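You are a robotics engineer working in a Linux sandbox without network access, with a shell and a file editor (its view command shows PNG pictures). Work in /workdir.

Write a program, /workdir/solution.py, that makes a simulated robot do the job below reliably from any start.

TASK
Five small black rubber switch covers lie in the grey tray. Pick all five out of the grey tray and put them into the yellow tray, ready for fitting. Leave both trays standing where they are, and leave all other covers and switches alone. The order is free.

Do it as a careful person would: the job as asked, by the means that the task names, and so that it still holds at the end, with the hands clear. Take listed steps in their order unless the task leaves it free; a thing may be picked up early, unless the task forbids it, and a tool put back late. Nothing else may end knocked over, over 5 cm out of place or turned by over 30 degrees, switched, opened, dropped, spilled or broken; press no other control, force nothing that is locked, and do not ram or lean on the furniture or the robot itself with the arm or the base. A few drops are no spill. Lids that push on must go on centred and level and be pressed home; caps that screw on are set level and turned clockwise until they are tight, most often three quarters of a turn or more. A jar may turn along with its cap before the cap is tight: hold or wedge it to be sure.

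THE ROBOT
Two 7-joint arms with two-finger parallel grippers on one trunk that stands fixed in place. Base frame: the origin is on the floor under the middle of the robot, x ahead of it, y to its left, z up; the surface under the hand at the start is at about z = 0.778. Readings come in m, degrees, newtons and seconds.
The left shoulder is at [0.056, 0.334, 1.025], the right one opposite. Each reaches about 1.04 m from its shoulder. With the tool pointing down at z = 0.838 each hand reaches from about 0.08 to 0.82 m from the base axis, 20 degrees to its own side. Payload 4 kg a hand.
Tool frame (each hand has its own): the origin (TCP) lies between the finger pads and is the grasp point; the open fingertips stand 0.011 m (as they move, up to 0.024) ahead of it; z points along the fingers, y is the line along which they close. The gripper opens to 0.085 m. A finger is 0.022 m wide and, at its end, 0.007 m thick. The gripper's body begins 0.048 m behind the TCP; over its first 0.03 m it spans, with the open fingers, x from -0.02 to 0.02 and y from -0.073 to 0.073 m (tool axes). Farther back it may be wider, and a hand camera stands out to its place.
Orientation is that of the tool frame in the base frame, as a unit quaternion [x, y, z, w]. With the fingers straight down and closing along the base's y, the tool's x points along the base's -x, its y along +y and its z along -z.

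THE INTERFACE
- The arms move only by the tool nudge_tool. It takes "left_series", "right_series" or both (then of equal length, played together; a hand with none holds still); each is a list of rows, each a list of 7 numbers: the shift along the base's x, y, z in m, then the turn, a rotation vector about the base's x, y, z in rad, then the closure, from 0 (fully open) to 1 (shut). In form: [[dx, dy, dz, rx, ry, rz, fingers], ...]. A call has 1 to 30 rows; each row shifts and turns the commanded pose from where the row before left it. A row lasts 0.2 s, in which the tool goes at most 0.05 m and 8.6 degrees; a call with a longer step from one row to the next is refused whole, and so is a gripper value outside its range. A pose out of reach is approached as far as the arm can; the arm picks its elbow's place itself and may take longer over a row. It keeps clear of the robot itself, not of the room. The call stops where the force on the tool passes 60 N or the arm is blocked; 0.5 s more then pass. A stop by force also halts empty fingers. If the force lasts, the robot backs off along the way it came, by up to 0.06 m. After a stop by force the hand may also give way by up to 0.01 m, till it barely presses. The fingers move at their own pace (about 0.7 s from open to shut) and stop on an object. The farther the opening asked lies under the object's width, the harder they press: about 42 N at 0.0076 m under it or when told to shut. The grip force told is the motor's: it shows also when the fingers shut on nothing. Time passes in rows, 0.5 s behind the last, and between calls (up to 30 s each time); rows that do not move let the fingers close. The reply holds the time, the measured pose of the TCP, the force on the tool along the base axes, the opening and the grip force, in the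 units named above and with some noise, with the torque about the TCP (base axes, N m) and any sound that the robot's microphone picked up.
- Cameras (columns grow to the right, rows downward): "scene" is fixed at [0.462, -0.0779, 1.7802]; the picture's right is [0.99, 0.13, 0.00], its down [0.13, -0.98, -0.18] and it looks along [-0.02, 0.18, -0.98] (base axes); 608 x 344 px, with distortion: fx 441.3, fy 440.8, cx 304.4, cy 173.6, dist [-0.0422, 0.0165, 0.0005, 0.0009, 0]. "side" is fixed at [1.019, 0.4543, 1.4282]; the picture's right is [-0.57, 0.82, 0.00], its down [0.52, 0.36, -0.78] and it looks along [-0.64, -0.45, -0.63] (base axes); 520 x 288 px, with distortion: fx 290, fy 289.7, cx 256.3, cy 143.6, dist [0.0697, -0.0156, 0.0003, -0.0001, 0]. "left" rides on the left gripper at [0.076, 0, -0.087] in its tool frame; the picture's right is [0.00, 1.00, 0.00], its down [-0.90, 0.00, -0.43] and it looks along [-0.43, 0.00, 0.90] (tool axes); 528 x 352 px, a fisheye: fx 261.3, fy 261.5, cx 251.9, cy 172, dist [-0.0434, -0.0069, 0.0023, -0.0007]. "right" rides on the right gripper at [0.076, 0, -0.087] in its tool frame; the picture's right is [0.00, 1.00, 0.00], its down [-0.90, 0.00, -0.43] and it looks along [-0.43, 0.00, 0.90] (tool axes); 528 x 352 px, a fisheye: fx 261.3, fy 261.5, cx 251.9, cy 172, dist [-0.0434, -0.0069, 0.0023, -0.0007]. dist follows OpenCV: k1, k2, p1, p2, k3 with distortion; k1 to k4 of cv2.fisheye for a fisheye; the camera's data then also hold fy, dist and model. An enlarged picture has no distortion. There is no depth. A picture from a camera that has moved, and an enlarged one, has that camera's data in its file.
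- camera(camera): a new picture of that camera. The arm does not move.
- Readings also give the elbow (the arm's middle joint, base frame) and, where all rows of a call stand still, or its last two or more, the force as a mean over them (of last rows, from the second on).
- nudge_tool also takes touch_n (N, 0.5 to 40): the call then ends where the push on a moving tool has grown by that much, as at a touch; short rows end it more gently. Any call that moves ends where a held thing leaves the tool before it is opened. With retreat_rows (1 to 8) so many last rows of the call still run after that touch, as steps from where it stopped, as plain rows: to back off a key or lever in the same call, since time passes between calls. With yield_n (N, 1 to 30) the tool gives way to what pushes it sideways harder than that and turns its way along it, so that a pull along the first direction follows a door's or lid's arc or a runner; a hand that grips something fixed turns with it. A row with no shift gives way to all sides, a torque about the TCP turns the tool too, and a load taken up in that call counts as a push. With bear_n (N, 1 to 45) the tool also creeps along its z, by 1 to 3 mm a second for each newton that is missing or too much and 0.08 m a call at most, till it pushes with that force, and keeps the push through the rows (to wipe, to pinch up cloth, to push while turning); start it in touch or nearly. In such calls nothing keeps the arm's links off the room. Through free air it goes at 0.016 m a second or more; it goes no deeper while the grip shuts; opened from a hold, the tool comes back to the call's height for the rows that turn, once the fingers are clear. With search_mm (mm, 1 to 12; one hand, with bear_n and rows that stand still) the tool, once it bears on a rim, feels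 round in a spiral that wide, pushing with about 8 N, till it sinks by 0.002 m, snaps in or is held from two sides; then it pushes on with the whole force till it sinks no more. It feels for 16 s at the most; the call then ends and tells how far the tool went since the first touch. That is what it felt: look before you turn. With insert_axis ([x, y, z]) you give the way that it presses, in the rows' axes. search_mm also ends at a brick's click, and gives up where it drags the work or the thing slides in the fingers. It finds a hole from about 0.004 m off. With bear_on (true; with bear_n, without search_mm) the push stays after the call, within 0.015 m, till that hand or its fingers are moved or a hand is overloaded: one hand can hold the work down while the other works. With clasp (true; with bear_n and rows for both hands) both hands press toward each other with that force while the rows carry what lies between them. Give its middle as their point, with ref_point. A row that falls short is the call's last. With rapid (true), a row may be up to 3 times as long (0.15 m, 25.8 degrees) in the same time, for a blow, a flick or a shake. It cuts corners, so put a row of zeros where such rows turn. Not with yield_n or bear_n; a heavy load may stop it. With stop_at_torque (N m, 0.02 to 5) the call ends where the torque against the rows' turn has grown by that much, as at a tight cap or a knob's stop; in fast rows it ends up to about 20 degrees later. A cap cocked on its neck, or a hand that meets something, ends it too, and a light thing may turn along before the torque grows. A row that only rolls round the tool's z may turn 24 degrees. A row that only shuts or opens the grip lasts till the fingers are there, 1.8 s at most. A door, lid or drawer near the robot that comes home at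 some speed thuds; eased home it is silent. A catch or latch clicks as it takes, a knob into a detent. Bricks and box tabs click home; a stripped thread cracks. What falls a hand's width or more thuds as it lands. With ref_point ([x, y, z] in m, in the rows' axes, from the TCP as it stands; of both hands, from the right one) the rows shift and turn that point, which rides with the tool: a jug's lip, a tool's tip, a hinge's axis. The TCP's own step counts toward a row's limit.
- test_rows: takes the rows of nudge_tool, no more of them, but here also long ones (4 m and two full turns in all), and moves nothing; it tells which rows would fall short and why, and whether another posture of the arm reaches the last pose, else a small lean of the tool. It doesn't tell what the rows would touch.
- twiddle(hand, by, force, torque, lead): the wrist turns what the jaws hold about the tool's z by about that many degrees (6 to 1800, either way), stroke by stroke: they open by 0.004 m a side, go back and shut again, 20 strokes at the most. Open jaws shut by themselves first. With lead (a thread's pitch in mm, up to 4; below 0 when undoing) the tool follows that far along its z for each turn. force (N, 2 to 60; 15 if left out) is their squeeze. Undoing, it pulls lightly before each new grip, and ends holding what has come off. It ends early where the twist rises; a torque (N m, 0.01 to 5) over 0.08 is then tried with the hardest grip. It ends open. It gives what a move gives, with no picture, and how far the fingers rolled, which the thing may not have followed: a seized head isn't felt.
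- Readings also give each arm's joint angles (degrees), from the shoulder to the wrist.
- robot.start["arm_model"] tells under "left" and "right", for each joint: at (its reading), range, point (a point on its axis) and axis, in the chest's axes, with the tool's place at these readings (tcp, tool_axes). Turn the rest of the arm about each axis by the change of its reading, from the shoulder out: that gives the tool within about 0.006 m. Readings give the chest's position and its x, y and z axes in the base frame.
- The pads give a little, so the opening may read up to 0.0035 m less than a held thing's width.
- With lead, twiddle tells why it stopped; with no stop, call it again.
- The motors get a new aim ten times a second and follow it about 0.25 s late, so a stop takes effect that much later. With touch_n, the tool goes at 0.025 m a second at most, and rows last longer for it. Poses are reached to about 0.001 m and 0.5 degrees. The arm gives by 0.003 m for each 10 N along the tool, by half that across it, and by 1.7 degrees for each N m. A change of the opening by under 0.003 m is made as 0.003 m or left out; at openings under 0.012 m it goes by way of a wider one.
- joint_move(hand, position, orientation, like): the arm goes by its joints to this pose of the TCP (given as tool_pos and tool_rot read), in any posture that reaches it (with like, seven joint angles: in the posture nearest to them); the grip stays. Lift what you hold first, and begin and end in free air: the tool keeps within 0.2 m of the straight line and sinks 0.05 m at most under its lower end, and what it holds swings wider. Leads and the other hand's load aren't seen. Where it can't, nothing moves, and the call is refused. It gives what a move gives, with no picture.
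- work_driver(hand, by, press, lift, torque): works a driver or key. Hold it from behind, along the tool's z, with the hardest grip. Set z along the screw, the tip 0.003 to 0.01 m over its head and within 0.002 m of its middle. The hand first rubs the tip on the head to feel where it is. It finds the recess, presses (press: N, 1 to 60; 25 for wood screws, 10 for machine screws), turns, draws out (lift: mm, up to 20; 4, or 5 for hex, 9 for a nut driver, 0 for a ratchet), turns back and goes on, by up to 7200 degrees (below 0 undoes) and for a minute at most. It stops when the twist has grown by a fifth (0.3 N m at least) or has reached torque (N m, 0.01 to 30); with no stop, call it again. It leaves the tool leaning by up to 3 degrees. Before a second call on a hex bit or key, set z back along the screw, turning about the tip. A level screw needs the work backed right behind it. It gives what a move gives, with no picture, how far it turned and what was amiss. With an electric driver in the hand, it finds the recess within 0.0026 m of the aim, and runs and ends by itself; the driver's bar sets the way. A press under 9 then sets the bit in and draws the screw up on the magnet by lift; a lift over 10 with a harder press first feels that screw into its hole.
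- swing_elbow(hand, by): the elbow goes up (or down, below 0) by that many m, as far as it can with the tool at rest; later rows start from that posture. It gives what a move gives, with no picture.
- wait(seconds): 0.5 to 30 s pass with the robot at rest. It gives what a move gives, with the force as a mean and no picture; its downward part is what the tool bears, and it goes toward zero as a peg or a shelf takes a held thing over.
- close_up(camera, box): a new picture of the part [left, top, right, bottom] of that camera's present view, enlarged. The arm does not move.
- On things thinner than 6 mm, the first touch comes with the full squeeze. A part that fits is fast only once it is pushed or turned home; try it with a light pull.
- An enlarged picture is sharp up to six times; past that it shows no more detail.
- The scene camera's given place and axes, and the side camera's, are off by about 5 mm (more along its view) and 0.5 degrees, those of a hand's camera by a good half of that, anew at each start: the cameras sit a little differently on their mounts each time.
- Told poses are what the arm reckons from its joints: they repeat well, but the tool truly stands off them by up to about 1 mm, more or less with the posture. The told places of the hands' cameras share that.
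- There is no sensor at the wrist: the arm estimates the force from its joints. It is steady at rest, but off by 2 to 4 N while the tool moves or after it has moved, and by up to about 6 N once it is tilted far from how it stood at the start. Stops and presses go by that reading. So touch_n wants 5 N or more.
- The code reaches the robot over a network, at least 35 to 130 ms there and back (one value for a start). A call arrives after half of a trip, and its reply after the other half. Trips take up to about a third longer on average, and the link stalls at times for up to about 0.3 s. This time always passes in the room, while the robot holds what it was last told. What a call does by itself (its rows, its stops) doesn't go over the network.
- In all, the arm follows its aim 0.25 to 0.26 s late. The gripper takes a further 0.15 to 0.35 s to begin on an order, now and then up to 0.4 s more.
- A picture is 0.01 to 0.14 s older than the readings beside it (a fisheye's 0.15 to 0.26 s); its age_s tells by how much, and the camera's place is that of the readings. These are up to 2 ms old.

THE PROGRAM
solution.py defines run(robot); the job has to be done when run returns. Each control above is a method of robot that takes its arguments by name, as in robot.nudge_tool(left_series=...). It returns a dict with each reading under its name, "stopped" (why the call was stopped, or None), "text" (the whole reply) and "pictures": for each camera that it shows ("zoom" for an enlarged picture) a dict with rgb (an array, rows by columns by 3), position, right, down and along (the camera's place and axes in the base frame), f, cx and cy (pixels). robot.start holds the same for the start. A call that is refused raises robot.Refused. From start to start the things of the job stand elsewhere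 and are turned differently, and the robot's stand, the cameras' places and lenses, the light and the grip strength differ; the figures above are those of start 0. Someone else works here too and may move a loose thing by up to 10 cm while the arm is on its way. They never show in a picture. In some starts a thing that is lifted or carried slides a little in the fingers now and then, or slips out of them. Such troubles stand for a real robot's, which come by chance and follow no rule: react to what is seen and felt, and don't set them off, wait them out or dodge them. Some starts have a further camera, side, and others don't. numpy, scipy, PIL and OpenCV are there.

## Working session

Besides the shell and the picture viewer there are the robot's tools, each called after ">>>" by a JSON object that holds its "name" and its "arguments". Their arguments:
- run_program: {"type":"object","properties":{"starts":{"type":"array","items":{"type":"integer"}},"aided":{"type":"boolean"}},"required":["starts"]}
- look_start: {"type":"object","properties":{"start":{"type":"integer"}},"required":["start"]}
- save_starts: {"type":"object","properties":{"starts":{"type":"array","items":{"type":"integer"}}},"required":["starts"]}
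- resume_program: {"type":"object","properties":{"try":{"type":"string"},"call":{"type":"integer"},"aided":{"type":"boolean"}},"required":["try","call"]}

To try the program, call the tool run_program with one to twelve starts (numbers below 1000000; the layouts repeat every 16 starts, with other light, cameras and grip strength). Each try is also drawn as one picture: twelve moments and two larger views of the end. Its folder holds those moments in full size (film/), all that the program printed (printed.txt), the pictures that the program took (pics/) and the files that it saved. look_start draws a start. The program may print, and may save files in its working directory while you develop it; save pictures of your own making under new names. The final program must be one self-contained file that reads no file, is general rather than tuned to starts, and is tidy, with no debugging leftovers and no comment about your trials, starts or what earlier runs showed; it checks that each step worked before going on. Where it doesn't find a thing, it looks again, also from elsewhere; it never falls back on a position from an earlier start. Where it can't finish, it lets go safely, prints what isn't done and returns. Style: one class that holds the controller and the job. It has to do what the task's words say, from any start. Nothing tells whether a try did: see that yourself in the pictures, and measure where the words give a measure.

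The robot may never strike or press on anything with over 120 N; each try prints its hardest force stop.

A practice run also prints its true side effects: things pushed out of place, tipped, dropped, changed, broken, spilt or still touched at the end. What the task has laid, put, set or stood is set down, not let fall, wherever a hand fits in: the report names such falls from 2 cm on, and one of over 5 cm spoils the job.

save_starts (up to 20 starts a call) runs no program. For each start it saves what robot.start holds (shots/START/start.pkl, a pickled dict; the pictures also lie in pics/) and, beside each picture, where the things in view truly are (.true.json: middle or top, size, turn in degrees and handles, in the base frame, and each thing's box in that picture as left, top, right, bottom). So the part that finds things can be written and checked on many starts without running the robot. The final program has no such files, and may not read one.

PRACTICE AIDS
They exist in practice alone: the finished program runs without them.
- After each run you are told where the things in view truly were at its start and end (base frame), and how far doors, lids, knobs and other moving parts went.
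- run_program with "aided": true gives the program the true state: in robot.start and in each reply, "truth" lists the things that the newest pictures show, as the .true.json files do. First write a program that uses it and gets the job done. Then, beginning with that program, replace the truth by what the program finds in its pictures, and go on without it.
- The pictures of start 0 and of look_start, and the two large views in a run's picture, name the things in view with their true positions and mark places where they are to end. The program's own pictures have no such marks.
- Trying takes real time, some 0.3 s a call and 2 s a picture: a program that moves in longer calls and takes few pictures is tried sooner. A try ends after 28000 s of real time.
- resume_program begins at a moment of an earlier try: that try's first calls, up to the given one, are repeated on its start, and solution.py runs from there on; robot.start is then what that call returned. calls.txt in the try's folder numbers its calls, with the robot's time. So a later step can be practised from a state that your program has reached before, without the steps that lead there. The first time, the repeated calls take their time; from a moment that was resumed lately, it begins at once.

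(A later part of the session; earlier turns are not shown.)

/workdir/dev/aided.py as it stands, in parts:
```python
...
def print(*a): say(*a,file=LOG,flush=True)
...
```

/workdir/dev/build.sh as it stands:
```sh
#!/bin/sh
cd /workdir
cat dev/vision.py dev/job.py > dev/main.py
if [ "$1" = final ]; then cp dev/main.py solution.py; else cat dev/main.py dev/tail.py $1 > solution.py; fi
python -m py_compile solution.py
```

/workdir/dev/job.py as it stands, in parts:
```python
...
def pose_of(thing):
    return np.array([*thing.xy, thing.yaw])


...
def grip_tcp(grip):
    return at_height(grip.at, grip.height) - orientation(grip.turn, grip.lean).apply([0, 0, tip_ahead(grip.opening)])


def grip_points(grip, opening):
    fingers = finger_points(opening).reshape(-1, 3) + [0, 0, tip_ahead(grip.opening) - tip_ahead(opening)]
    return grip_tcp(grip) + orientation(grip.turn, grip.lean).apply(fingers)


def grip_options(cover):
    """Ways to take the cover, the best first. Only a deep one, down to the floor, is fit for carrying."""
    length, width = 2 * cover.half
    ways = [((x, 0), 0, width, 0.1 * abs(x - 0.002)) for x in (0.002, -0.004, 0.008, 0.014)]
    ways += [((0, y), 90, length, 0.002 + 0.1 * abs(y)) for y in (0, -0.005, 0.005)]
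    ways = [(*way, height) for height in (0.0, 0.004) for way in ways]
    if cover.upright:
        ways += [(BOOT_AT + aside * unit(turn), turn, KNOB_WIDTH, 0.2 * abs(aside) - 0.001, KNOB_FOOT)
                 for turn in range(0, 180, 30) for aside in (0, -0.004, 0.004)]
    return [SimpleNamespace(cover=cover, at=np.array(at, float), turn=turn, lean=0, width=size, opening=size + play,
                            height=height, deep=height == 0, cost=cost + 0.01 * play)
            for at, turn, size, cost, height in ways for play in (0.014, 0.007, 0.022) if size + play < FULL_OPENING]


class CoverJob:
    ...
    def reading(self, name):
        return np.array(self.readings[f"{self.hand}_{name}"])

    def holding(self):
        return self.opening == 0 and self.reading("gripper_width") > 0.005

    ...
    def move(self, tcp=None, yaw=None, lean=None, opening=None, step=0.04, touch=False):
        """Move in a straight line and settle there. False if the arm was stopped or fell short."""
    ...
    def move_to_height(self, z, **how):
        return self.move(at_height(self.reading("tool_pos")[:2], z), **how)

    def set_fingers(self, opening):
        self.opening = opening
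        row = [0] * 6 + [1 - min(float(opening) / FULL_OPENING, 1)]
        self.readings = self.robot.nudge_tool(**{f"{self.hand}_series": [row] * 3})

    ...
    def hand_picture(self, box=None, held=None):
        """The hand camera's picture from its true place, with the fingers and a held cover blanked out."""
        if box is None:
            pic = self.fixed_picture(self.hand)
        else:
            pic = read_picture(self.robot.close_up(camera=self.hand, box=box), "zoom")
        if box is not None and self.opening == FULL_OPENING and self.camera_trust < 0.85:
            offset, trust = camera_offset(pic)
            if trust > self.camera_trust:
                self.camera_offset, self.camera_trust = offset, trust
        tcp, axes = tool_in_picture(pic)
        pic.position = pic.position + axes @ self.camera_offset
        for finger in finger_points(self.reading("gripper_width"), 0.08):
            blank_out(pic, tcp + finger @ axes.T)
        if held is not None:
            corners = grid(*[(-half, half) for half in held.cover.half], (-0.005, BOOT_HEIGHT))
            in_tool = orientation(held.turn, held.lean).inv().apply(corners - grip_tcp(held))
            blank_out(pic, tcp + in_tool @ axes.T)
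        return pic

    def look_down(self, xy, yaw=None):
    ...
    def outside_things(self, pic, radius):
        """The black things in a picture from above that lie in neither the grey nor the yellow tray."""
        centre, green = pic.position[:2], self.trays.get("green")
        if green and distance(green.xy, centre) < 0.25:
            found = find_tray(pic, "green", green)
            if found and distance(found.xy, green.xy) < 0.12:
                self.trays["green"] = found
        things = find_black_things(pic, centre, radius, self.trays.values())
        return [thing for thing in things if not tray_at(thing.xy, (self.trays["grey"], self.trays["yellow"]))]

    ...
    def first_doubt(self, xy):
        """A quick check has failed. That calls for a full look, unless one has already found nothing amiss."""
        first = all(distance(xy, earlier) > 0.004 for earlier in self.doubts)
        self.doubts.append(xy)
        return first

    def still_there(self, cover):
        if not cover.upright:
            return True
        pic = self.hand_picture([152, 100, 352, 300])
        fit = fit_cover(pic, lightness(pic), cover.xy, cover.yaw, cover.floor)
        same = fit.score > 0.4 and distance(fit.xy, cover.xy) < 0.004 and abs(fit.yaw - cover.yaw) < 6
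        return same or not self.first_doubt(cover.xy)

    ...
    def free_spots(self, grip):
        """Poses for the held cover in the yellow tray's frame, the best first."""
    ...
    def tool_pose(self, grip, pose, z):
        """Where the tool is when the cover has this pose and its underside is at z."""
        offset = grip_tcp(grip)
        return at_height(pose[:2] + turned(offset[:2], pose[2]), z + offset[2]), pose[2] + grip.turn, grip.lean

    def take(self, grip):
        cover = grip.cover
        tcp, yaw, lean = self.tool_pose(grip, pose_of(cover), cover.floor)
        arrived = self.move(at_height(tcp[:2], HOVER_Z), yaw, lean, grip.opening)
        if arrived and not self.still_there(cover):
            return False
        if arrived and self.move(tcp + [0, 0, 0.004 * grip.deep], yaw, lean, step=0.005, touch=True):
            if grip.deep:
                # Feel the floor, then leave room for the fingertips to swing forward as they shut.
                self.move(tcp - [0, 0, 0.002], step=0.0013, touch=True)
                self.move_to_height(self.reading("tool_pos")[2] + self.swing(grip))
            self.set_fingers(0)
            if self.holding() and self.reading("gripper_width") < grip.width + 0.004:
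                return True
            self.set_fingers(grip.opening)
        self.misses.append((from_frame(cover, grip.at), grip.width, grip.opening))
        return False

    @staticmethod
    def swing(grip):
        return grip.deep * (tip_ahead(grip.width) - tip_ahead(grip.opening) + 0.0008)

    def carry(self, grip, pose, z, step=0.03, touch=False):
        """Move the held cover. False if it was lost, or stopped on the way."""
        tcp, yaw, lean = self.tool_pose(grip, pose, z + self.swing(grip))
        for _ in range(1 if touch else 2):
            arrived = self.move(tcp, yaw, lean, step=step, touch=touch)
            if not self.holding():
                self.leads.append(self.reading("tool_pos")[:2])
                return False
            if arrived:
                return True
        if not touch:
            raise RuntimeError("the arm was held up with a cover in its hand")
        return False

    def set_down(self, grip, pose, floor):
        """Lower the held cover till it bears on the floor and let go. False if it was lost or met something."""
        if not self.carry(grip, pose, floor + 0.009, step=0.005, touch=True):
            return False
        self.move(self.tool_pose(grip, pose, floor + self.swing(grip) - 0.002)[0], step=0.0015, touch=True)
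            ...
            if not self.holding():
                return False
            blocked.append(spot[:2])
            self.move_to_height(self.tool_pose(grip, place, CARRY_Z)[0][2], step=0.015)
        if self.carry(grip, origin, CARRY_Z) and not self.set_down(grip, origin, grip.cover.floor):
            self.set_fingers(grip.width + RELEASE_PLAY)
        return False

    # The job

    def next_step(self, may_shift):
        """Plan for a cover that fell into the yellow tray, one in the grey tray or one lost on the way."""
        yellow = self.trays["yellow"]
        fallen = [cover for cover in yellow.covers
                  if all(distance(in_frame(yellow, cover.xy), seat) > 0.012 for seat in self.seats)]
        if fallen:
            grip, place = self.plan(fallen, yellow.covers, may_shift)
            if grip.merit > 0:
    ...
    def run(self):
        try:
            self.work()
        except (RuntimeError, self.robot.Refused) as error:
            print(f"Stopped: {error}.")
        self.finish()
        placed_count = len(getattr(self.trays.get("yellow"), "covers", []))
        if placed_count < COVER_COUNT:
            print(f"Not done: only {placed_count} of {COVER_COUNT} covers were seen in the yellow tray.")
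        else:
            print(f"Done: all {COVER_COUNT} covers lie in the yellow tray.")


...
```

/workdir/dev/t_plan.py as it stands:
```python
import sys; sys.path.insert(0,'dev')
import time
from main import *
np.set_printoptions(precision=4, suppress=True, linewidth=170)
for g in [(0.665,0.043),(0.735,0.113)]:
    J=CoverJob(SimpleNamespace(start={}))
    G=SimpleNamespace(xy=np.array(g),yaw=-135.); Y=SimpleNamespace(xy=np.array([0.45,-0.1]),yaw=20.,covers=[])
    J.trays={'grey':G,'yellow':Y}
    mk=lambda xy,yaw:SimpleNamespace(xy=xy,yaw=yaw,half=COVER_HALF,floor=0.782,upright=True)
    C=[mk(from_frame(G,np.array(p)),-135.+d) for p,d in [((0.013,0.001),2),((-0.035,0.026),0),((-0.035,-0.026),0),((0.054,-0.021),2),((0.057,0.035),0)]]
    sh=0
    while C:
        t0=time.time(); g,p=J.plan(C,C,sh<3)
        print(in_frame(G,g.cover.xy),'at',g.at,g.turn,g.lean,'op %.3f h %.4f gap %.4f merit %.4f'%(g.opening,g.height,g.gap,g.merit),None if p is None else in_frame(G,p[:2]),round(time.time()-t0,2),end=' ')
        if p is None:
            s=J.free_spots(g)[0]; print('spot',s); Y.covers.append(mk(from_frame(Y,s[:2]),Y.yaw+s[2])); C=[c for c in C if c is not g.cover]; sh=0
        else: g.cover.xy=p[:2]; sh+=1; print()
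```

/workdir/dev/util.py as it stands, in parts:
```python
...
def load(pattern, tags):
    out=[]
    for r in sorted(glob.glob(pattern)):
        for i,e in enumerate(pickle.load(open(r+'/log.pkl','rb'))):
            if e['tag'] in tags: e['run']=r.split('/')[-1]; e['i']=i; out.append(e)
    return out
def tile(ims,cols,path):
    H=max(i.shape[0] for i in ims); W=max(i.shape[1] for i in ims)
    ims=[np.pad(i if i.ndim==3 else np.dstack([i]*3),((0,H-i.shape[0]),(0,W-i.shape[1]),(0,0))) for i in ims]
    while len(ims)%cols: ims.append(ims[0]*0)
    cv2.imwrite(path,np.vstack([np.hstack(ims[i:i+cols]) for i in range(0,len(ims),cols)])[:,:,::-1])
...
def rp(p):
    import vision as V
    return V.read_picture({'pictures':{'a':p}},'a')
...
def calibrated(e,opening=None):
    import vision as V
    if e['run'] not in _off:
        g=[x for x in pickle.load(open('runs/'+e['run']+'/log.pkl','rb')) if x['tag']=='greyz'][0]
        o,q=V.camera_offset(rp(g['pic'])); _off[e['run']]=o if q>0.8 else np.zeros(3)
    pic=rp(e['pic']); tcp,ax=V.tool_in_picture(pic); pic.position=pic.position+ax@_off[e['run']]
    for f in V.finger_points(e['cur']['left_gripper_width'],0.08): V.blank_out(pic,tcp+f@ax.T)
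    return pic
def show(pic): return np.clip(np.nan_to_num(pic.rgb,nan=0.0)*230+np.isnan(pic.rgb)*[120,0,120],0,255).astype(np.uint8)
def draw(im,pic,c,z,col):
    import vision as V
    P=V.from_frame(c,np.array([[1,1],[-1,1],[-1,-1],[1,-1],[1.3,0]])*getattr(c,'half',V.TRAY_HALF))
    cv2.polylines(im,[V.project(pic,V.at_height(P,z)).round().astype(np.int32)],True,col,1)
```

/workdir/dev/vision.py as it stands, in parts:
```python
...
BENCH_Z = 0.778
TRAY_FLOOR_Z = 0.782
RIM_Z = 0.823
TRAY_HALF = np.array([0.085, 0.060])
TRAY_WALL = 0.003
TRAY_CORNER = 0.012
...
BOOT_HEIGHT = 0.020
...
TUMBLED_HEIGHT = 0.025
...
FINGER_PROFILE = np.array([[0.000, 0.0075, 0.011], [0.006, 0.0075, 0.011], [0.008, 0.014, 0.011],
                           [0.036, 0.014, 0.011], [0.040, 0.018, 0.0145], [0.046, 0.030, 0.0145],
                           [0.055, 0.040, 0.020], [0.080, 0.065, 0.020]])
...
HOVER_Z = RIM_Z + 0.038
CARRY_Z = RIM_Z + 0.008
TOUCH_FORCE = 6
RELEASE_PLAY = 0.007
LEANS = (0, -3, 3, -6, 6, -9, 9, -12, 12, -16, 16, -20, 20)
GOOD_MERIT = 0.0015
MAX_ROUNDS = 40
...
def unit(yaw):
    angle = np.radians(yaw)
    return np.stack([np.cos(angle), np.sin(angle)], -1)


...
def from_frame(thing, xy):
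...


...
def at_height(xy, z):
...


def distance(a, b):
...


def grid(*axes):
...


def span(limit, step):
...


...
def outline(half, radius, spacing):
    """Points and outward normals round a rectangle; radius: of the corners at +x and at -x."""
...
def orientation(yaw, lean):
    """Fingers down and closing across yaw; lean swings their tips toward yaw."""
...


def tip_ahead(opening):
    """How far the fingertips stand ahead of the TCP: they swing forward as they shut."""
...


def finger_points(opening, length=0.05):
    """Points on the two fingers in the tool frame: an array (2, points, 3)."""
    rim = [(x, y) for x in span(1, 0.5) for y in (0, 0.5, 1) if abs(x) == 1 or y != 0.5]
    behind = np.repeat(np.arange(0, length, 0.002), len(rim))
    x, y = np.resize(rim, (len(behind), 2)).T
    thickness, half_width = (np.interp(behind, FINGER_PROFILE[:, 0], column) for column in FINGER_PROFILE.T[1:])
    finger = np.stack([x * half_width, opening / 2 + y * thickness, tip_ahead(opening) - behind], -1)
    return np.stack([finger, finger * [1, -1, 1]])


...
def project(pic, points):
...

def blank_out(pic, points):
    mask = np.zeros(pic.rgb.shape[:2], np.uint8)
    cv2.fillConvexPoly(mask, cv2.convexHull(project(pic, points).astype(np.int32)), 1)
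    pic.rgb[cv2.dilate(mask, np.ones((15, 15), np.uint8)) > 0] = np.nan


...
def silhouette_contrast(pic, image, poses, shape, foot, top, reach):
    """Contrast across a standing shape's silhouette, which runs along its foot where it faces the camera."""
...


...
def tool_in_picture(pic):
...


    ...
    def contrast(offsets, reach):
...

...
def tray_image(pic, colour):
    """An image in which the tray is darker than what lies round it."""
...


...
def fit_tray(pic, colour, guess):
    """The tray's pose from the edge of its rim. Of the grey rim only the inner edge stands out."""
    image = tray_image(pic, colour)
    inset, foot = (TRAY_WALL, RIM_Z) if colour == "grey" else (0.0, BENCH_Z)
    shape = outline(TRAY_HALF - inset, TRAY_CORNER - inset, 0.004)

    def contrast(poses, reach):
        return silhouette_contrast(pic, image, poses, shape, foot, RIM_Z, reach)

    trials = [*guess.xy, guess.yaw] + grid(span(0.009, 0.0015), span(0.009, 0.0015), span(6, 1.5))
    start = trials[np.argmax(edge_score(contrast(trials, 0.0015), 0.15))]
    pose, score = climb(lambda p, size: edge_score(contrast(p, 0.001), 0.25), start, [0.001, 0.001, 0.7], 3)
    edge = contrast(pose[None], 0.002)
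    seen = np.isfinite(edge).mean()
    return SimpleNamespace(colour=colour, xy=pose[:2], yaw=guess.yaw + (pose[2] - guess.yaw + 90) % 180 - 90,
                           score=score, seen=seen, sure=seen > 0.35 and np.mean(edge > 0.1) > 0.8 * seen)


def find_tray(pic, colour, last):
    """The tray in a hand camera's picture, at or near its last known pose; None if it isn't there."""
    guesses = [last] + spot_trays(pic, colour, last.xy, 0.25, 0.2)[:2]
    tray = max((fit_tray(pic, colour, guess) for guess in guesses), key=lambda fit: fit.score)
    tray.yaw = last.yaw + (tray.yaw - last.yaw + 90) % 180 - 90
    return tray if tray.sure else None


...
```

```bash
cd /workdir; head -60 runs/008_start1/log.txt | cut -c1-230; grep -v '^    [0-9]' runs/008_start8/log.txt | cut -c1-200 | tail -42
```

```text
    1  6.8 [0.3497, -0.45, 1.1004] F [2.5, 2.9, 0.8] w 0.0853 j [-5, 0, 18, 97, 0, 83, 23] 
    2  12.9 [0.3502, 0.4494, 1.0998] F [1.4, -1.1, -0.1] w 0.0853 j [-30, 0, -8, 96, 0, 83, 22] 
    4 survey 18.3 [0.6276, 0.0596, 1.0162] F [-0.2, 1.2, -1.5] w 0.0853 j [13, 35, -22, 69, 16, 61, -10] 
    6 survey 21.5 [0.388, 0.0316, 1.0175] F [1.2, 0.0, -2.4] w 0.0853 j [13, 11, -34, 105, 10, 48, -8] 
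7 survey left {'green': (array([ 0.654, -0.176]), 45), 'grey': (array([0.6655, 0.0465]), 45), 'yellow': (array([0.4168, 0.0095]), 64)} foreign [(array([ 0.8532, -0.0111]), array([0.0228, 0.012 ]), False), (array([0.8267, 0.0279]),
    8 inspect 26.3 [0.626, 0.0868, 0.9216] F [0.8, 0.8, -0.8] w 0.0853 j [6, 43, -28, 73, 18, 57, 11] 
    10 inspect 27.8 [0.6263, 0.0863, 0.9622] F [0.2, 0.1, 0.3] w 0.0853 j [6, 41, -29, 69, 16, 63, 12] 
    11 inspect 31.1 [0.3497, 0.4502, 1.0998] F [-0.6, 0.9, -0.4] w 0.0853 j [-32, 0, -10, 96, 0, 83, 23] 
    13 inspect 35.2 [0.6296, 0.0599, 1.0168] F [0.8, 1.3, -0.6] w 0.0853 j [11, 35, -26, 69, 20, 62, -13] 
    15 inspect 37.1 [0.6264, 0.085, 0.9216] F [0.2, 0.1, -1.8] w 0.0853 j [4, 44, -33, 72, 22, 58, 9] 
16 inspect grey [0.6648 0.0435] 44.8 score 0.72 cam [0.3 1.6 2.3] 0.89
      [-0.0136 -0.0013] 182 up 1 half [0.025 0.011] sc 0.87 err [ 0. -0.] dyaw -0 tilt 0
      [ 0.0341 -0.0267] 179 up 1 half [0.025 0.011] sc 0.85 err [0.8 0.6] dyaw -1 tilt 0
      [-0.0571 -0.0353] 179 up 1 half [0.025 0.011] sc 0.83 err [0.1 0.2] dyaw -1 tilt 0
      [-0.0538  0.0212] 181 up 1 half [0.025 0.011] sc 0.71 err [-0.4  0.6] dyaw -1 tilt 0
      [0.0338 0.0251] 179 up 1 half [0.025 0.011] sc 0.66 err [1.  0.1] dyaw -2 tilt 0
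    17 inspect 40.1 [0.3659, 0.0355, 0.9228] F [0.7, 2.0, -0.4] w 0.0853 j [27, 19, -26, 112, 21, 41, -39] 
18 inspect yellow [0.4163 0.0073] 63.7 score 0.96 cam [0.3 1.6 2.3] 0.89
    19 inspect 43.0 [0.6247, 0.0834, 0.9217] F [1.5, -0.1, -1.2] w 0.0853 j [4, 44, -32, 73, 21, 58, 9] 
20 inspect grey [0.665  0.0435] 44.8 score 0.73 cam [0.3 1.6 2.3] 0.89
      [-0.0137 -0.0012] 181 up 1 half [0.025 0.011] sc 0.87 err [0.1 0. ] dyaw -1 tilt 0
      [ 0.034  -0.0266] 179 up 1 half [0.025 0.011] sc 0.85 err [0.9 0.6] dyaw -1 tilt 0
      [-0.0573 -0.0351] 179 up 1 half [0.025 0.011] sc 0.83 err [0.1 0.2] dyaw -1 tilt 0
      [-0.0539  0.0213] 182 up 1 half [0.025 0.011] sc 0.71 err [-0.3  0.6] dyaw -0 tilt 0
      [0.0336 0.0251] 179 up 1 half [0.025 0.011] sc 0.65 err [ 1.1 -0. ] dyaw -2 tilt 0
20 plan grip at [-0.004  0.   ] turn 0 lean 0 w 0.022 op 0.036 h 0.0000 gap 0.0069 merit 0.0053 cover [0.6561 0.033 ] 226 up 1 -> None
    21 take 47.6 [0.6582, 0.0351, 0.8608] F [1.7, 1.5, -0.3] w 0.0365 j [24, 60, -7, 43, 6, 78, -75] 
22 still_there RESULT True
    23 take 50.8 [0.6599, 0.0362, 0.8093] F [-0.5, 0.0, -0.2] w 0.0365 j [24, 62, -7, 48, 6, 70, -75] 
    24 take 52.8 [0.6594, 0.0356, 0.8049] F [-0.8, 0.4, 1.9] w 0.0365 j [24, 62, -7, 48, 6, 70, -75] 
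    25 take 53.9 [0.6594, 0.0356, 0.805] F [0.0, -0.1, -0.2] w 0.0365 j [24, 63, -6, 47, 6, 71, -75] 
    26 take 55.6 [0.6595, 0.0356, 0.8061] F [0.1, -0.2, 1.7] w 0.0223 j [24, 62, -7, 47, 6, 71, -75] 
26 take RESULT True
    27 deliver 57.4 [0.6578, 0.036, 0.8541] F [0.6, -0.9, -2.3] w 0.0223 j [24, 60, -6, 44, 6, 76, -75] 
    28 deliver 60.6 [0.4026, -0.0051, 0.8564] F [1.9, 2.0, -0.4] w 0.0223 j [27, 38, -28, 95, 21, 52, -36] 
29 yellow_tray_stands RESULT True
    30 deliver 63.4 [0.3773, -0.0197, 0.8342] F [0.7, -0.1, -1.7] w 0.0223 j [31, 39, -26, 98, 22, 48, -41] 
    31 set_down 65.1 [0.3765, -0.0205, 0.8153] F [-0.6, -0.2, -0.3] w 0.0223 j [32, 41, -25, 99, 23, 45, -42] 
    32 set_down 67.3 [0.3775, -0.0203, 0.8063] F [-1.1, 1.6, 1.4] w 0.0223 j [32, 42, -25, 99, 23, 44, -41] ['stopped in row 8 (left hand): the force on the tool changed by as much as was asked; the c']
    33 set_down 68.6 [0.3775, -0.0203, 0.8063] F [-0.9, 1.4, 0.8] w 0.0296 j [32, 42, -25, 99, 23, 44, -41] 
33 set_down RESULT True
33 deliver RESULT True
    34 inspect 70.2 [0.3776, -0.0201, 0.8614] F [0.5, -0.4, -0.6] w 0.0296 j [30, 37, -27, 96, 20, 52, -38] 
    35 inspect 71.7 [0.366, 0.0323, 0.9213] F [0.9, -0.1, -0.4] w 0.0853 j [26, 20, -27, 112, 22, 41, -40] 
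36 inspect yellow [0.416 0.007] 63.7 score 0.96 cam [0.3 1.6 2.3] 0.89
      [-0.0416  0.0267] 90 up 1 half [0.025 0.011] sc 0.80 err [ 0.6 -0.5] dyaw -0 tilt 0
    37 inspect 74.5 [0.6247, 0.0837, 0.9226] F [1.4, -0.4, -1.9] w 0.0853 j [4, 44, -33, 73, 22, 58, 8] 
38 inspect grey [0.6623 0.0462] 44.0 score 0.72 cam [0.3 1.6 2.3] 0.89
      [ 0.034  -0.0266] 179 up 1 half [0.025 0.011] sc 0.86 err [ 0.3 -0.3] dyaw -1 tilt 0
      [-0.0572 -0.0353] 179 up 1 half [0.025 0.011] sc 0.83 err [-0.4  0.1] dyaw -0 tilt 0
      [-0.0538  0.0213] 182 up 1 half [0.025 0.011] sc 0.73 err [-0.3  0.1] dyaw 0 tilt 0
      [0.0337 0.0251] 179 up 1 half [0.025 0.011] sc 0.68 err [ 0.  -0.3] dyaw -1 tilt 0
38 plan grip at [0.002 0.   ] turn 0 lean 0 w 0.022 op 0.029 h 0.0000 gap 0.0028 merit 0.0027 cover [0.6087 0.0241] 226 up 1 -> None
    39 take 78.9 [0.6076, 0.0222, 0.8614] F [0.0, 0.8, -0.6] w 0.0293 j [26, 53, -7, 58, 6, 70, -79] 
40 still_there RESULT True
    41 take 82.2 [0.6072, 0.0221, 0.81] F [-0.8, 1.7, 0.8] w 0.0293 j [26, 56, -7, 61, 6, 63, -79] 
    42 take 84.1 [0.6076, 0.0218, 0.8056] F [-1.8, 2.0, 3.6] w 0.0293 j [26, 56, -7, 61, 6, 63, -79] 
    43 take 85.2 [0.6076, 0.0218, 0.8056] F [-1.8, 2.0, 3.7] w 0.0293 j [26, 56, -7, 61, 6, 63, -79] 
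    44 take 86.8 [0.6075, 0.0222, 0.8061] F [-1.3, 1.8, 4.1] w 0.0223 j [26, 56, -7, 61, 6, 63, -79] 
44 take RESULT True
      [-0.0569 -0.0347] 179 up 1 half [0.025 0.011] sc 0.87 err [1.7 1.2] dyaw -0 tilt 0
      [-0.0535  0.0216] 181 up 1 half [0.025 0.011] sc 0.76 err [1.2 0.3] dyaw -0 tilt 0
      [0.0338 0.0254] 178 up 1 half [0.025 0.011] sc 0.68 err [ 1.  -0.1] dyaw -2 tilt 0
56 plan grip at [0.002 0.   ] turn 0 lean 0 w 0.022 op 0.029 h 0.0000 gap 0.0027 merit 0.0026 cover [0.6752 0.0983] 226 up 1 -> None
58 still_there RESULT True
62 take RESULT True
65 yellow_tray_stands RESULT True
69 set_down RESULT True
69 deliver RESULT True
72 inspect yellow [0.5398 0.    ] 169.0 score 0.94 cam [ 1.1 -0.9  0.9] 0.92
      [-0.0412  0.0251] -89 up 1 half [0.025 0.011] sc 0.89 err [1.4 0.5] dyaw 1 tilt 0
      [0.0407 0.0266] -90 up 1 half [0.025 0.011] sc 0.83 err [ 1.8 -0.4] dyaw -0 tilt 0
74 inspect grey [0.7288 0.1205] 45.4 score 0.74 cam [ 1.1 -0.9  0.9] 0.92
      [ 0.034  -0.0265] 180 up 1 half [0.025 0.011] sc 0.90 err [1.5 0.1] dyaw 0 tilt 0
      [-0.0571 -0.0348] 180 up 1 half [0.025 0.011] sc 0.87 err [1.4 0.4] dyaw 0 tilt 0
      [0.0335 0.0253] 178 up 1 half [0.025 0.011] sc 0.67 err [1.2 0.1] dyaw -2 tilt 0
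74 plan grip at [-0.014  0.   ] turn 270 lean -9 w 0.010 op 0.024 h 0.0140 gap 0.0070 merit 0.0069 cover [0.7715 0.1261] 225 up 1 -> [  0.7265   0.1111 225.    ]
76 still_there RESULT True
78 take RESULT True
82 shift RESULT None
85 inspect grey [0.7285 0.1205] 45.4 score 0.72 cam [ 1.1 -0.9  0.9] 0.92
      [-0.0071 -0.0049] 180 up 1 half [0.025 0.011] sc 0.90 err [1. 1.] dyaw 0 tilt 0
      [-0.0569 -0.0347] 180 up 1 half [0.025 0.011] sc 0.87 err [2.3 0.6] dyaw 0 tilt 0
      [0.0337 0.0255] 179 up 1 half [0.025 0.011] sc 0.66 err [1.  0.4] dyaw -1 tilt 0
85 plan grip at [0.002 0.   ] turn 0 lean 0 w 0.022 op 0.036 h 0.0000 gap 0.0065 merit 0.0059 cover [0.727 0.112] 225 up 1 -> None
87 still_there RESULT True
91 take RESULT True
94 first_doubt RESULT False
94 yellow_tray_stands RESULT True
98 set_down RESULT True
98 deliver RESULT True
101 inspect yellow [0.5378 0.0003] 169.0 score 0.95 cam [ 1.1 -0.9  0.9] 0.92
      [-0.0004  0.0269] -91 up 1 half [0.025 0.011] sc 0.90 err [1.  0.8] dyaw -0 tilt 0
      [-0.0413  0.025 ] -89 up 1 half [0.025 0.011] sc 0.89 err [ 1.5 -0.1] dyaw 1 tilt 0
      [0.0411 0.0264] -91 up 1 half [0.025 0.011] sc 0.83 err [1.4 0.1] dyaw -0 tilt 0
133 inspect grey [0.732  0.1175] 44.7 score 0.76 cam [ 1.1 -0.9  0.9] 0.92
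      [-0.0569 -0.0352] 180 up 1 half [0.025 0.011] sc 0.87 err [1.3 0.5] dyaw -1 tilt 0
      [0.0335 0.0256] 178 up 1 half [0.025 0.011] sc 0.67 err [0.9 0.3] dyaw -1 tilt 0
133 plan grip at [-0.014  0.   ] turn 270 lean -3 w 0.010 op 0.024 h 0.0140 gap 0.0070 merit 0.0069 cover [0.7163 0.0525] 224 up 1 -> [  0.7063   0.0775 224.25  ]
135 still_there RESULT True
137 take RESULT True
141 shift RESULT None
```

```bash
cd /workdir; cat >> dev/util.py <<'E'
def newpic(e,opening=None):
    import vision as V
    pic=rp(e['pic'])
    if e['pic']['rgb'].shape[1]==528:
        tcp,ax=V.tool_in_picture(pic); pic.position=pic.position+ax@e['offset']
        for f in V.finger_points(e['cur']['left_gripper_width'],0.08): V.blank_out(pic,tcp+f@ax.T)
    return pic
E
cat > dev/t_sure.py <<'E'
import sys; sys.path.insert(0,'dev')
from util import *
from vision import *
rng=np.random.default_rng(0)
def stats(pic,col,f):
    image = tray_image(pic, col)
    inset, foot = (TRAY_WALL, RIM_Z) if col == "grey" else (0.0, BENCH_Z)
    shape = outline(TRAY_HALF - inset, TRAY_CORNER - inset, 0.004)
    e=silhouette_contrast(pic, image, np.array([[*f.xy,f.yaw]]), shape, foot, RIM_Z, 0.0012)
    return [f.seen,f.score/max(f.seen,0.01),np.mean(e>0.07)/max(f.seen,.01)]
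G={}; ims=[]
E=[(e,newpic(e)) for e in load('runs/008*',['inspect','survey','yellow_tray_stands']) if e['pic']['rgb'].shape[1]==528]+[(e,calibrated(e)) for e in load('runs/007*',['held'])]+[(e,calibrated(e)) for e in load('runs/007*',['greyz'])[::3]]
for e,pic in E:
    T=[t for t in e['truth'] if 'tray' in t['name'] and distance(pic.position[:2],t['centre'][:2])<0.13]
    for t in T:
        col=t['name'].split()[0]; key=(col,e['tag'],e['pic']['rgb'].shape[0])
        g=SimpleNamespace(xy=np.array(t['centre'][:2]),yaw=t['yaw']); f=fit_tray(pic,col,g); s=stats(pic,col,f)
        G.setdefault(key,[[],[]])[0].append(s+[distance(f.xy,g.xy)*1000])
        if e['tag']=='yellow_tray_stands' and len(ims)<6 and s[2]<0.85:
            im=show(pic); draw(im,pic,f,RIM_Z,(255,0,0)); ims.append(im)
        for k in range(3):
            w=SimpleNamespace(xy=g.xy+rng.uniform(0.02,0.08)*unit(g.yaw+rng.choice([0,90,180,270,rng.uniform(0,360)])),yaw=g.yaw); f=fit_tray(pic,col,w)
            if distance(f.xy,g.xy)>0.008 and f.seen>0.3: G[key][1].append(stats(pic,col,f))
for k,(a,b) in G.items(): print(k,len(a),'true min',np.min(a,0)[:3].round(2),'med',np.median(a,0).round(2),'maxerr',np.max(a,0)[3].round(1),'false max',np.max(b,0).round(2))
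tile(ims,3,'dev/t.png')
E
python dev/t_sure.py
```

```text
('grey', 'survey', 352) 2 true min [1.   0.72 1.  ] med [1.   0.72 1.   2.72] maxerr 3.5 false max [1.   0.38 0.55]
('yellow', 'survey', 352) 2 true min [1.   0.92 1.  ] med [1.   0.92 1.   1.93] maxerr 2.6 false max [1.   0.39 0.43]
('grey', 'inspect', 528) 27 true min [1.   0.66 0.99] med [1.   0.73 1.   1.27] maxerr 2.0 false max [1.   0.48 0.74]
('grey', 'inspect', 352) 13 true min [1.   0.66 0.99] med [1.   0.71 1.   2.5 ] maxerr 3.2 false max [1.   0.39 0.57]
('yellow', 'inspect', 528) 10 true min [1.   0.94 1.  ] med [1.   0.96 1.   0.9 ] maxerr 1.9 false max [1.   0.55 0.62]
('yellow', 'yellow_tray_stands', 352) 8 true min [0.54 0.56 0.68] med [0.57 0.72 0.94 3.21] maxerr 8.5 false max [0.74 0.44 0.49]
('yellow', 'held', 352) 48 true min [0.35 0.72 0.83] med [0.46 0.88 0.99 2.44] maxerr 11.9 false max [0.77 0.9  0.97]
('green', 'held', 352) 6 true min [0.23 0.44 0.51] med [0.38 0.89 1.01 5.52] maxerr 8.3 false max [0.61 0.59 0.73]
('grey', 'greyz', 528) 18 true min [1.   0.61 1.  ] med [1.   0.79 1.   1.25] maxerr 3.3 false max [1.   0.61 0.89]
```

View /workdir/dev/t.png

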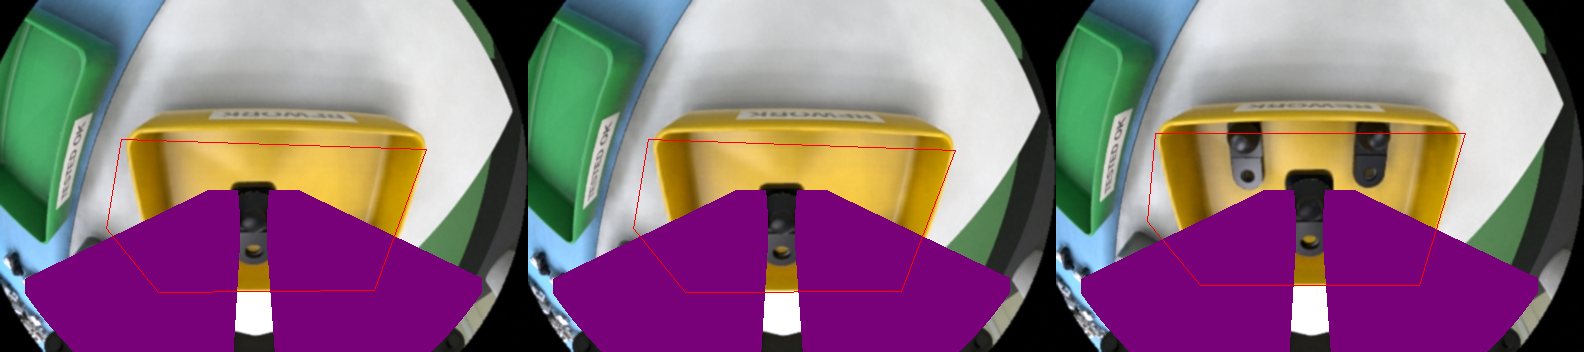

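```bash
cd /workdir; python - <<'E'
s=open('dev/vision.py').read()
def rep(s,a,b):
    assert s.count(a)==1,(s.count(a),a); return s.replace(a,b)
s=rep(s,'''def blank_out(pic, points):
    mask = np.zeros(pic.rgb.shape[:2], np.uint8)
    cv2.fillConvexPoly(mask, cv2.convexHull(project(pic, points).astype(np.int32)), 1)
    pic.rgb[cv2.dilate(mask, np.ones((15, 15), np.uint8)) > 0] = np.nan
''','''def blank_out(pic, solids):
    """Hide convex solids, each given by its corners."""
    mask = np.zeros(pic.rgb.shape[:2], np.uint8)
    for corners in solids:
        cv2.fillConvexPoly(mask, cv2.convexHull(project(pic, corners).astype(np.int32)), 1)
    pic.rgb[cv2.dilate(mask, np.ones((round(0.025 * pic.focal[0]) | 1,) * 2, np.uint8)) > 0] = np.nan
''')
s=rep(s,'''def finger_points(opening, length=0.05):
    """Points on the two fingers in the tool frame: an array (2, points, 3)."""
    rim = [(x, y) for x in span(1, 0.5) for y in (0, 0.5, 1) if abs(x) == 1 or y != 0.5]
    behind = np.repeat(np.arange(0, length, 0.002), len(rim))
    x, y = np.resize(rim, (len(behind), 2)).T
    thickness, half_width = (np.interp(behind, FINGER_PROFILE[:, 0], column) for column in FINGER_PROFILE.T[1:])
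    finger = np.stack([x * half_width, opening / 2 + y * thickness, tip_ahead(opening) - behind], -1)
    return np.stack([finger, finger * [1, -1, 1]])
''','''def finger_points(opening, behind):
    """Cross-sections of the fingers, so far behind their tips: an array (2, sections, points, 3) in the tool frame."""
    x, y = np.array([(x, y) for x in span(1, 0.5) for y in (0, 0.5, 1) if abs(x) == 1 or y != 0.5]).T
    thickness, half_width = (np.interp(behind, FINGER_PROFILE[:, 0], size)[:, None] for size in FINGER_PROFILE.T[1:])
    finger = at_height(np.stack([x * half_width, opening / 2 + y * thickness], -1), tip_ahead(opening) - behind[:, None])
    return np.stack([finger, finger * [1, -1, 1]])


def finger_solids(opening):
    sections = finger_points(opening, FINGER_PROFILE[:, 0])
    return [np.vstack(pair) for finger in sections for pair in zip(finger, finger[1:])]
''')
s=rep(s,'''    edge = contrast(pose[None], 0.002)
    seen = np.isfinite(edge).mean()
    return SimpleNamespace(colour=colour, xy=pose[:2], yaw=guess.yaw + (pose[2] - guess.yaw + 90) % 180 - 90,
                           score=score, seen=seen, sure=seen > 0.35 and np.mean(edge > 0.1) > 0.8 * seen)
''','''    edge = contrast(pose[None], 0.0012)
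    return SimpleNamespace(xy=pose[:2], yaw=pose[2], score=score, covers=[],
                           share=np.mean(edge > 0.07) / max(np.isfinite(edge).mean(), 0.4))
''')
s=rep(s,'''def find_tray(pic, colour, last):
    """The tray in a hand camera's picture, at or near its last known pose; None if it isn't there."""''','''def find_tray(pic, colour, last, share=0.88):
    """The tray at or near its last known pose; None unless that share of the edge in view is borne out."""''')
s=rep(s,"return tray if tray.sure else None","return tray if tray.share > share else None")
s=rep(s,"RELEASE_PLAY = 0.007\n","TIP_GAP = 0.0012\nRELEASE_PLAY = 0.007\n")
s=rep(s,"GOOD_MERIT = 0.0015","GOOD_MERIT = 0.0035")
open('dev/vision.py','w').write(s)

s=open('dev/job.py').read()
s=rep(s,'''    return at_height(grip.at, grip.height) - orientation(grip.turn, grip.lean).apply([0, 0, tip_ahead(grip.opening)])
''','''    """The TCP that puts the tips of the shut fingers at the grip's place and height."""
    return at_height(grip.at, grip.height) - orientation(grip.turn, grip.lean).apply([0, 0, tip_ahead(grip.width)])
''')
s=rep(s,'''    fingers = finger_points(opening).reshape(-1, 3) + [0, 0, tip_ahead(grip.opening) - tip_ahead(opening)]
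''','''    fingers = finger_points(opening, np.arange(0, 0.05, 0.002)).reshape(-1, 3)
''')
s=rep(s,"for height in (0.0, 0.004) for way","for height in (TIP_GAP, 0.004) for way")
s=rep(s,"deep=height == 0,","deep=height == TIP_GAP,")
s=rep(s,'''        for finger in finger_points(self.reading("gripper_width"), 0.08):
            blank_out(pic, tcp + finger @ axes.T)
        if held is not None:
            corners = grid(*[(-half, half) for half in held.cover.half], (-0.005, BOOT_HEIGHT))
            in_tool = orientation(held.turn, held.lean).inv().apply(corners - grip_tcp(held))
            blank_out(pic, tcp + in_tool @ axes.T)
        return pic
''','''        solids = finger_solids(self.reading("gripper_width"))
        if held is not None:
            corners = grid(*[(-half, half) for half in held.cover.half], (-0.005, BOOT_HEIGHT))
            solids.append(orientation(held.turn, held.lean).inv().apply(corners - grip_tcp(held)))
        blank_out(pic, [tcp + corners @ axes.T for corners in solids])
        return pic
''')
s=rep(s,'found = find_tray(pic, "green", green)','found = find_tray(pic, "green", green, 0.75)')
a=s.index("    def take(self, grip):"); b=s.index("    # The job\n")
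s=s[:a]+'''    def take(self, grip):
        cover = grip.cover
        tcp, yaw, lean = self.tool_pose(grip, pose_of(cover), cover.floor)
        arrived = self.move(at_height(tcp[:2], HOVER_Z), yaw, lean, grip.opening)
        if arrived and not self.still_there(cover):
            return False
        if arrived and self.move(tcp, yaw, lean, step=0.005, touch=True):
            self.set_fingers(0)
            if self.holding() and self.reading("gripper_width") < grip.width + 0.004:
                return True
            self.set_fingers(grip.opening)
        self.misses.append((from_frame(cover, grip.at), grip.width, grip.opening))
        return False

    def carry(self, grip, pose, z, step=0.03, touch=False):
        """Move the held cover. False if it was lost, or met something on the way."""
        tcp, yaw, lean = self.tool_pose(grip, pose, z)
        for _ in range(2):
            arrived = self.move(tcp, yaw, lean, step=step, touch=touch)
            if not self.holding():
                self.leads.append(self.reading("tool_pos")[:2])
                return False
            if arrived or touch:
                return arrived
        raise RuntimeError("the arm was held up with a cover in its hand")

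    def set_down(self, grip, pose, floor):
        """Lower the held cover on to the floor and let go. False if it was lost or met something higher."""
        if not self.carry(grip, pose, floor + 0.009, step=0.005, touch=True):
            return False
        self.move(*self.tool_pose(grip, pose, floor), step=0.002, touch=True)
        self.set_fingers(grip.width + RELEASE_PLAY)
        return True

    def shift(self, grip, place):
        """Draw the cover to another place, a hair above the floor."""
        cover = grip.cover
        if (self.carry(grip, pose_of(cover), cover.floor + 0.003, step=0.005, touch=True)
                and self.carry(grip, place, cover.floor + 0.003, step=0.005, touch=True)):
            self.carry(grip, place, cover.floor + 0.0005, step=0.002, touch=True)
        self.set_fingers(grip.width + RELEASE_PLAY)

    def yellow_tray_stands(self, grip):
        """Check, with the cover in hand above it, that the tray is where it was measured."""
        last = self.trays["yellow"]
        tray = find_tray(self.hand_picture(held=grip), "yellow", last, 0.6)
        same = tray and distance(tray.xy, last.xy) < 0.01 and abs(tray.yaw - last.yaw) < 6
        return same or not self.first_doubt(last.xy)

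    def deliver(self, grip):
        """Carry the held cover just over the rims into the yellow tray, or else back to where it lay."""
        origin, tray = pose_of(grip.cover), self.trays["yellow"]
        if not self.carry(grip, origin, CARRY_Z, step=0.015):
            return False
        blocked = []
        for _ in range(3):
            spot = next(s for s in self.free_spots(grip) if all(distance(s[:2], xy) > 0.02 for xy in blocked))
            entry, place = (np.array([*from_frame(tray, share * spot[:2]), tray.yaw + spot[2]]) for share in (0.4, 1))
            if not self.carry(grip, entry, CARRY_Z):
                return False
            if not self.yellow_tray_stands(grip):
                break
            if (self.carry(grip, place, TRAY_FLOOR_Z + TUMBLED_HEIGHT + 0.002, step=0.005, touch=True)
                    and self.set_down(grip, place, TRAY_FLOOR_Z)):
                return True
            if not self.holding():
                return False
            blocked.append(spot[:2])
            self.move_to_height(self.tool_pose(grip, place, CARRY_Z)[0][2], step=0.015)
        if self.carry(grip, origin, CARRY_Z) and not self.set_down(grip, origin, grip.cover.floor):
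            self.set_fingers(grip.width + RELEASE_PLAY)
        return False

'''+s[b:]
s=rep(s,'''        placed_count = len(getattr(self.trays.get("yellow"), "covers", []))''','''        placed_count = len(self.trays["yellow"].covers) if "yellow" in self.trays else 0''')
open('dev/job.py','w').write(s)
s=open('dev/util.py').read()
s=s.replace("for f in V.finger_points(e['cur']['left_gripper_width'],0.08): V.blank_out(pic,tcp+f@ax.T)","V.blank_out(pic,[tcp+f@ax.T for f in V.finger_solids(e['cur']['left_gripper_width'])])")
open('dev/util.py','w').write(s)
E
sed -i "s/return \[f.seen,f.score\/max(f.seen,0.01),np.mean(e>0.07)\/max(f.seen,.01)\]/f.seen=np.isfinite(e).mean(); return [f.seen,f.score,f.share]/; s/if distance(f.xy,g.xy)>0.008 and f.seen>0.3:/if distance(f.xy,g.xy)>0.01:/; s/and s\[2\]<0.85/and e['i']%2/" dev/t_sure.py; dev/build.sh; python dev/t_sure.py; python dev/t_plan.py | cut -c1-150 | head -10
```

```text
('grey', 'survey', 352) 2 true min [1.   0.72 1.  ] med [1.   0.72 1.   2.72] maxerr 3.5 false max [1.   0.38 0.55]
('yellow', 'survey', 352) 2 true min [1.   0.92 1.  ] med [1.   0.92 1.   1.93] maxerr 2.6 false max [1.   0.36 0.42]
('grey', 'inspect', 528) 27 true min [1.   0.66 0.99] med [1.   0.73 1.   1.27] maxerr 2.0 false max [1.   0.48 0.73]
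('grey', 'inspect', 352) 13 true min [1.   0.66 0.99] med [1.   0.71 1.   2.5 ] maxerr 3.2 false max [1.   0.39 0.57]
('yellow', 'inspect', 528) 10 true min [1.   0.94 1.  ] med [1.   0.96 1.   0.9 ] maxerr 1.9 false max [1.   0.54 0.62]
('yellow', 'yellow_tray_stands', 352) 8 true min [0.6  0.31 0.58] med [0.65 0.46 0.9  3.31] maxerr 8.3 false max [0.83 0.3  0.48]
('yellow', 'held', 352) 48 true min [0.4  0.34 0.82] med [0.52 0.44 0.96 2.21] maxerr 4.9 false max [0.91 0.44 0.84]
('green', 'held', 352) 6 true min [0.32 0.18 0.5 ] med [0.39 0.29 0.85 5.52] maxerr 8.3 false max [0.61 0.25 0.73]
('grey', 'greyz', 528) 18 true min [1.   0.61 1.  ] med [1.   0.79 1.   1.25] maxerr 3.3 false max [1.   0.52 0.74]
[0.013 0.001] at [-0.004  0.   ] 0 0 op 0.036 h 0.0012 gap 0.0070 merit 0.0053 None 0.38 spot [-0.042  0.027 90.   ]
[-0.035  0.026] at [-0.014  0.   ] 270 -3 op 0.024 h 0.0140 gap 0.0070 merit 0.0069 [-0.0315  0.0154] 0.49 
[-0.0315  0.0154] at [0.002 0.   ] 0 0 op 0.036 h 0.0012 gap 0.0049 merit 0.0048 None 0.26 spot [ 0.042  0.027 90.   ]
[-0.035 -0.026] at [-0.014  0.   ] 270 0 op 0.024 h 0.0140 gap 0.0070 merit 0.0069 [-0.035  -0.0119] 0.38 
[-0.035  -0.0119] at [0.002 0.   ] 0 0 op 0.036 h 0.0012 gap 0.0070 merit 0.0059 None 0.16 spot [ 0.     0.027 90.   ]
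[ 0.054 -0.021] at [-0.014  0.   ] 0 0 op 0.024 h 0.0140 gap 0.0070 merit 0.0069 [ 0.0469 -0.0139] 0.22 
[ 0.0469 -0.0139] at [0.002 0.   ] 0 0 op 0.036 h 0.0012 gap 0.0067 merit 0.0059 None 0.09 spot [-0.021 -0.027 90.   ]
[0.057 0.035] at [-0.014  0.   ] 270 0 op 0.024 h 0.0140 gap 0.0070 merit 0.0069 [0.0499 0.0138] 0.13 
[0.0499 0.0138] at [0.002 0.   ] 0 0 op 0.036 h 0.0012 gap 0.0070 merit 0.0059 None 0.04 spot [ 0.021 -0.027 90.   ]
[0.013 0.001] at [-0.004  0.   ] 0 0 op 0.036 h 0.0012 gap 0.0070 merit 0.0053 None 0.37 spot [-0.042  0.027 90.   ]
```

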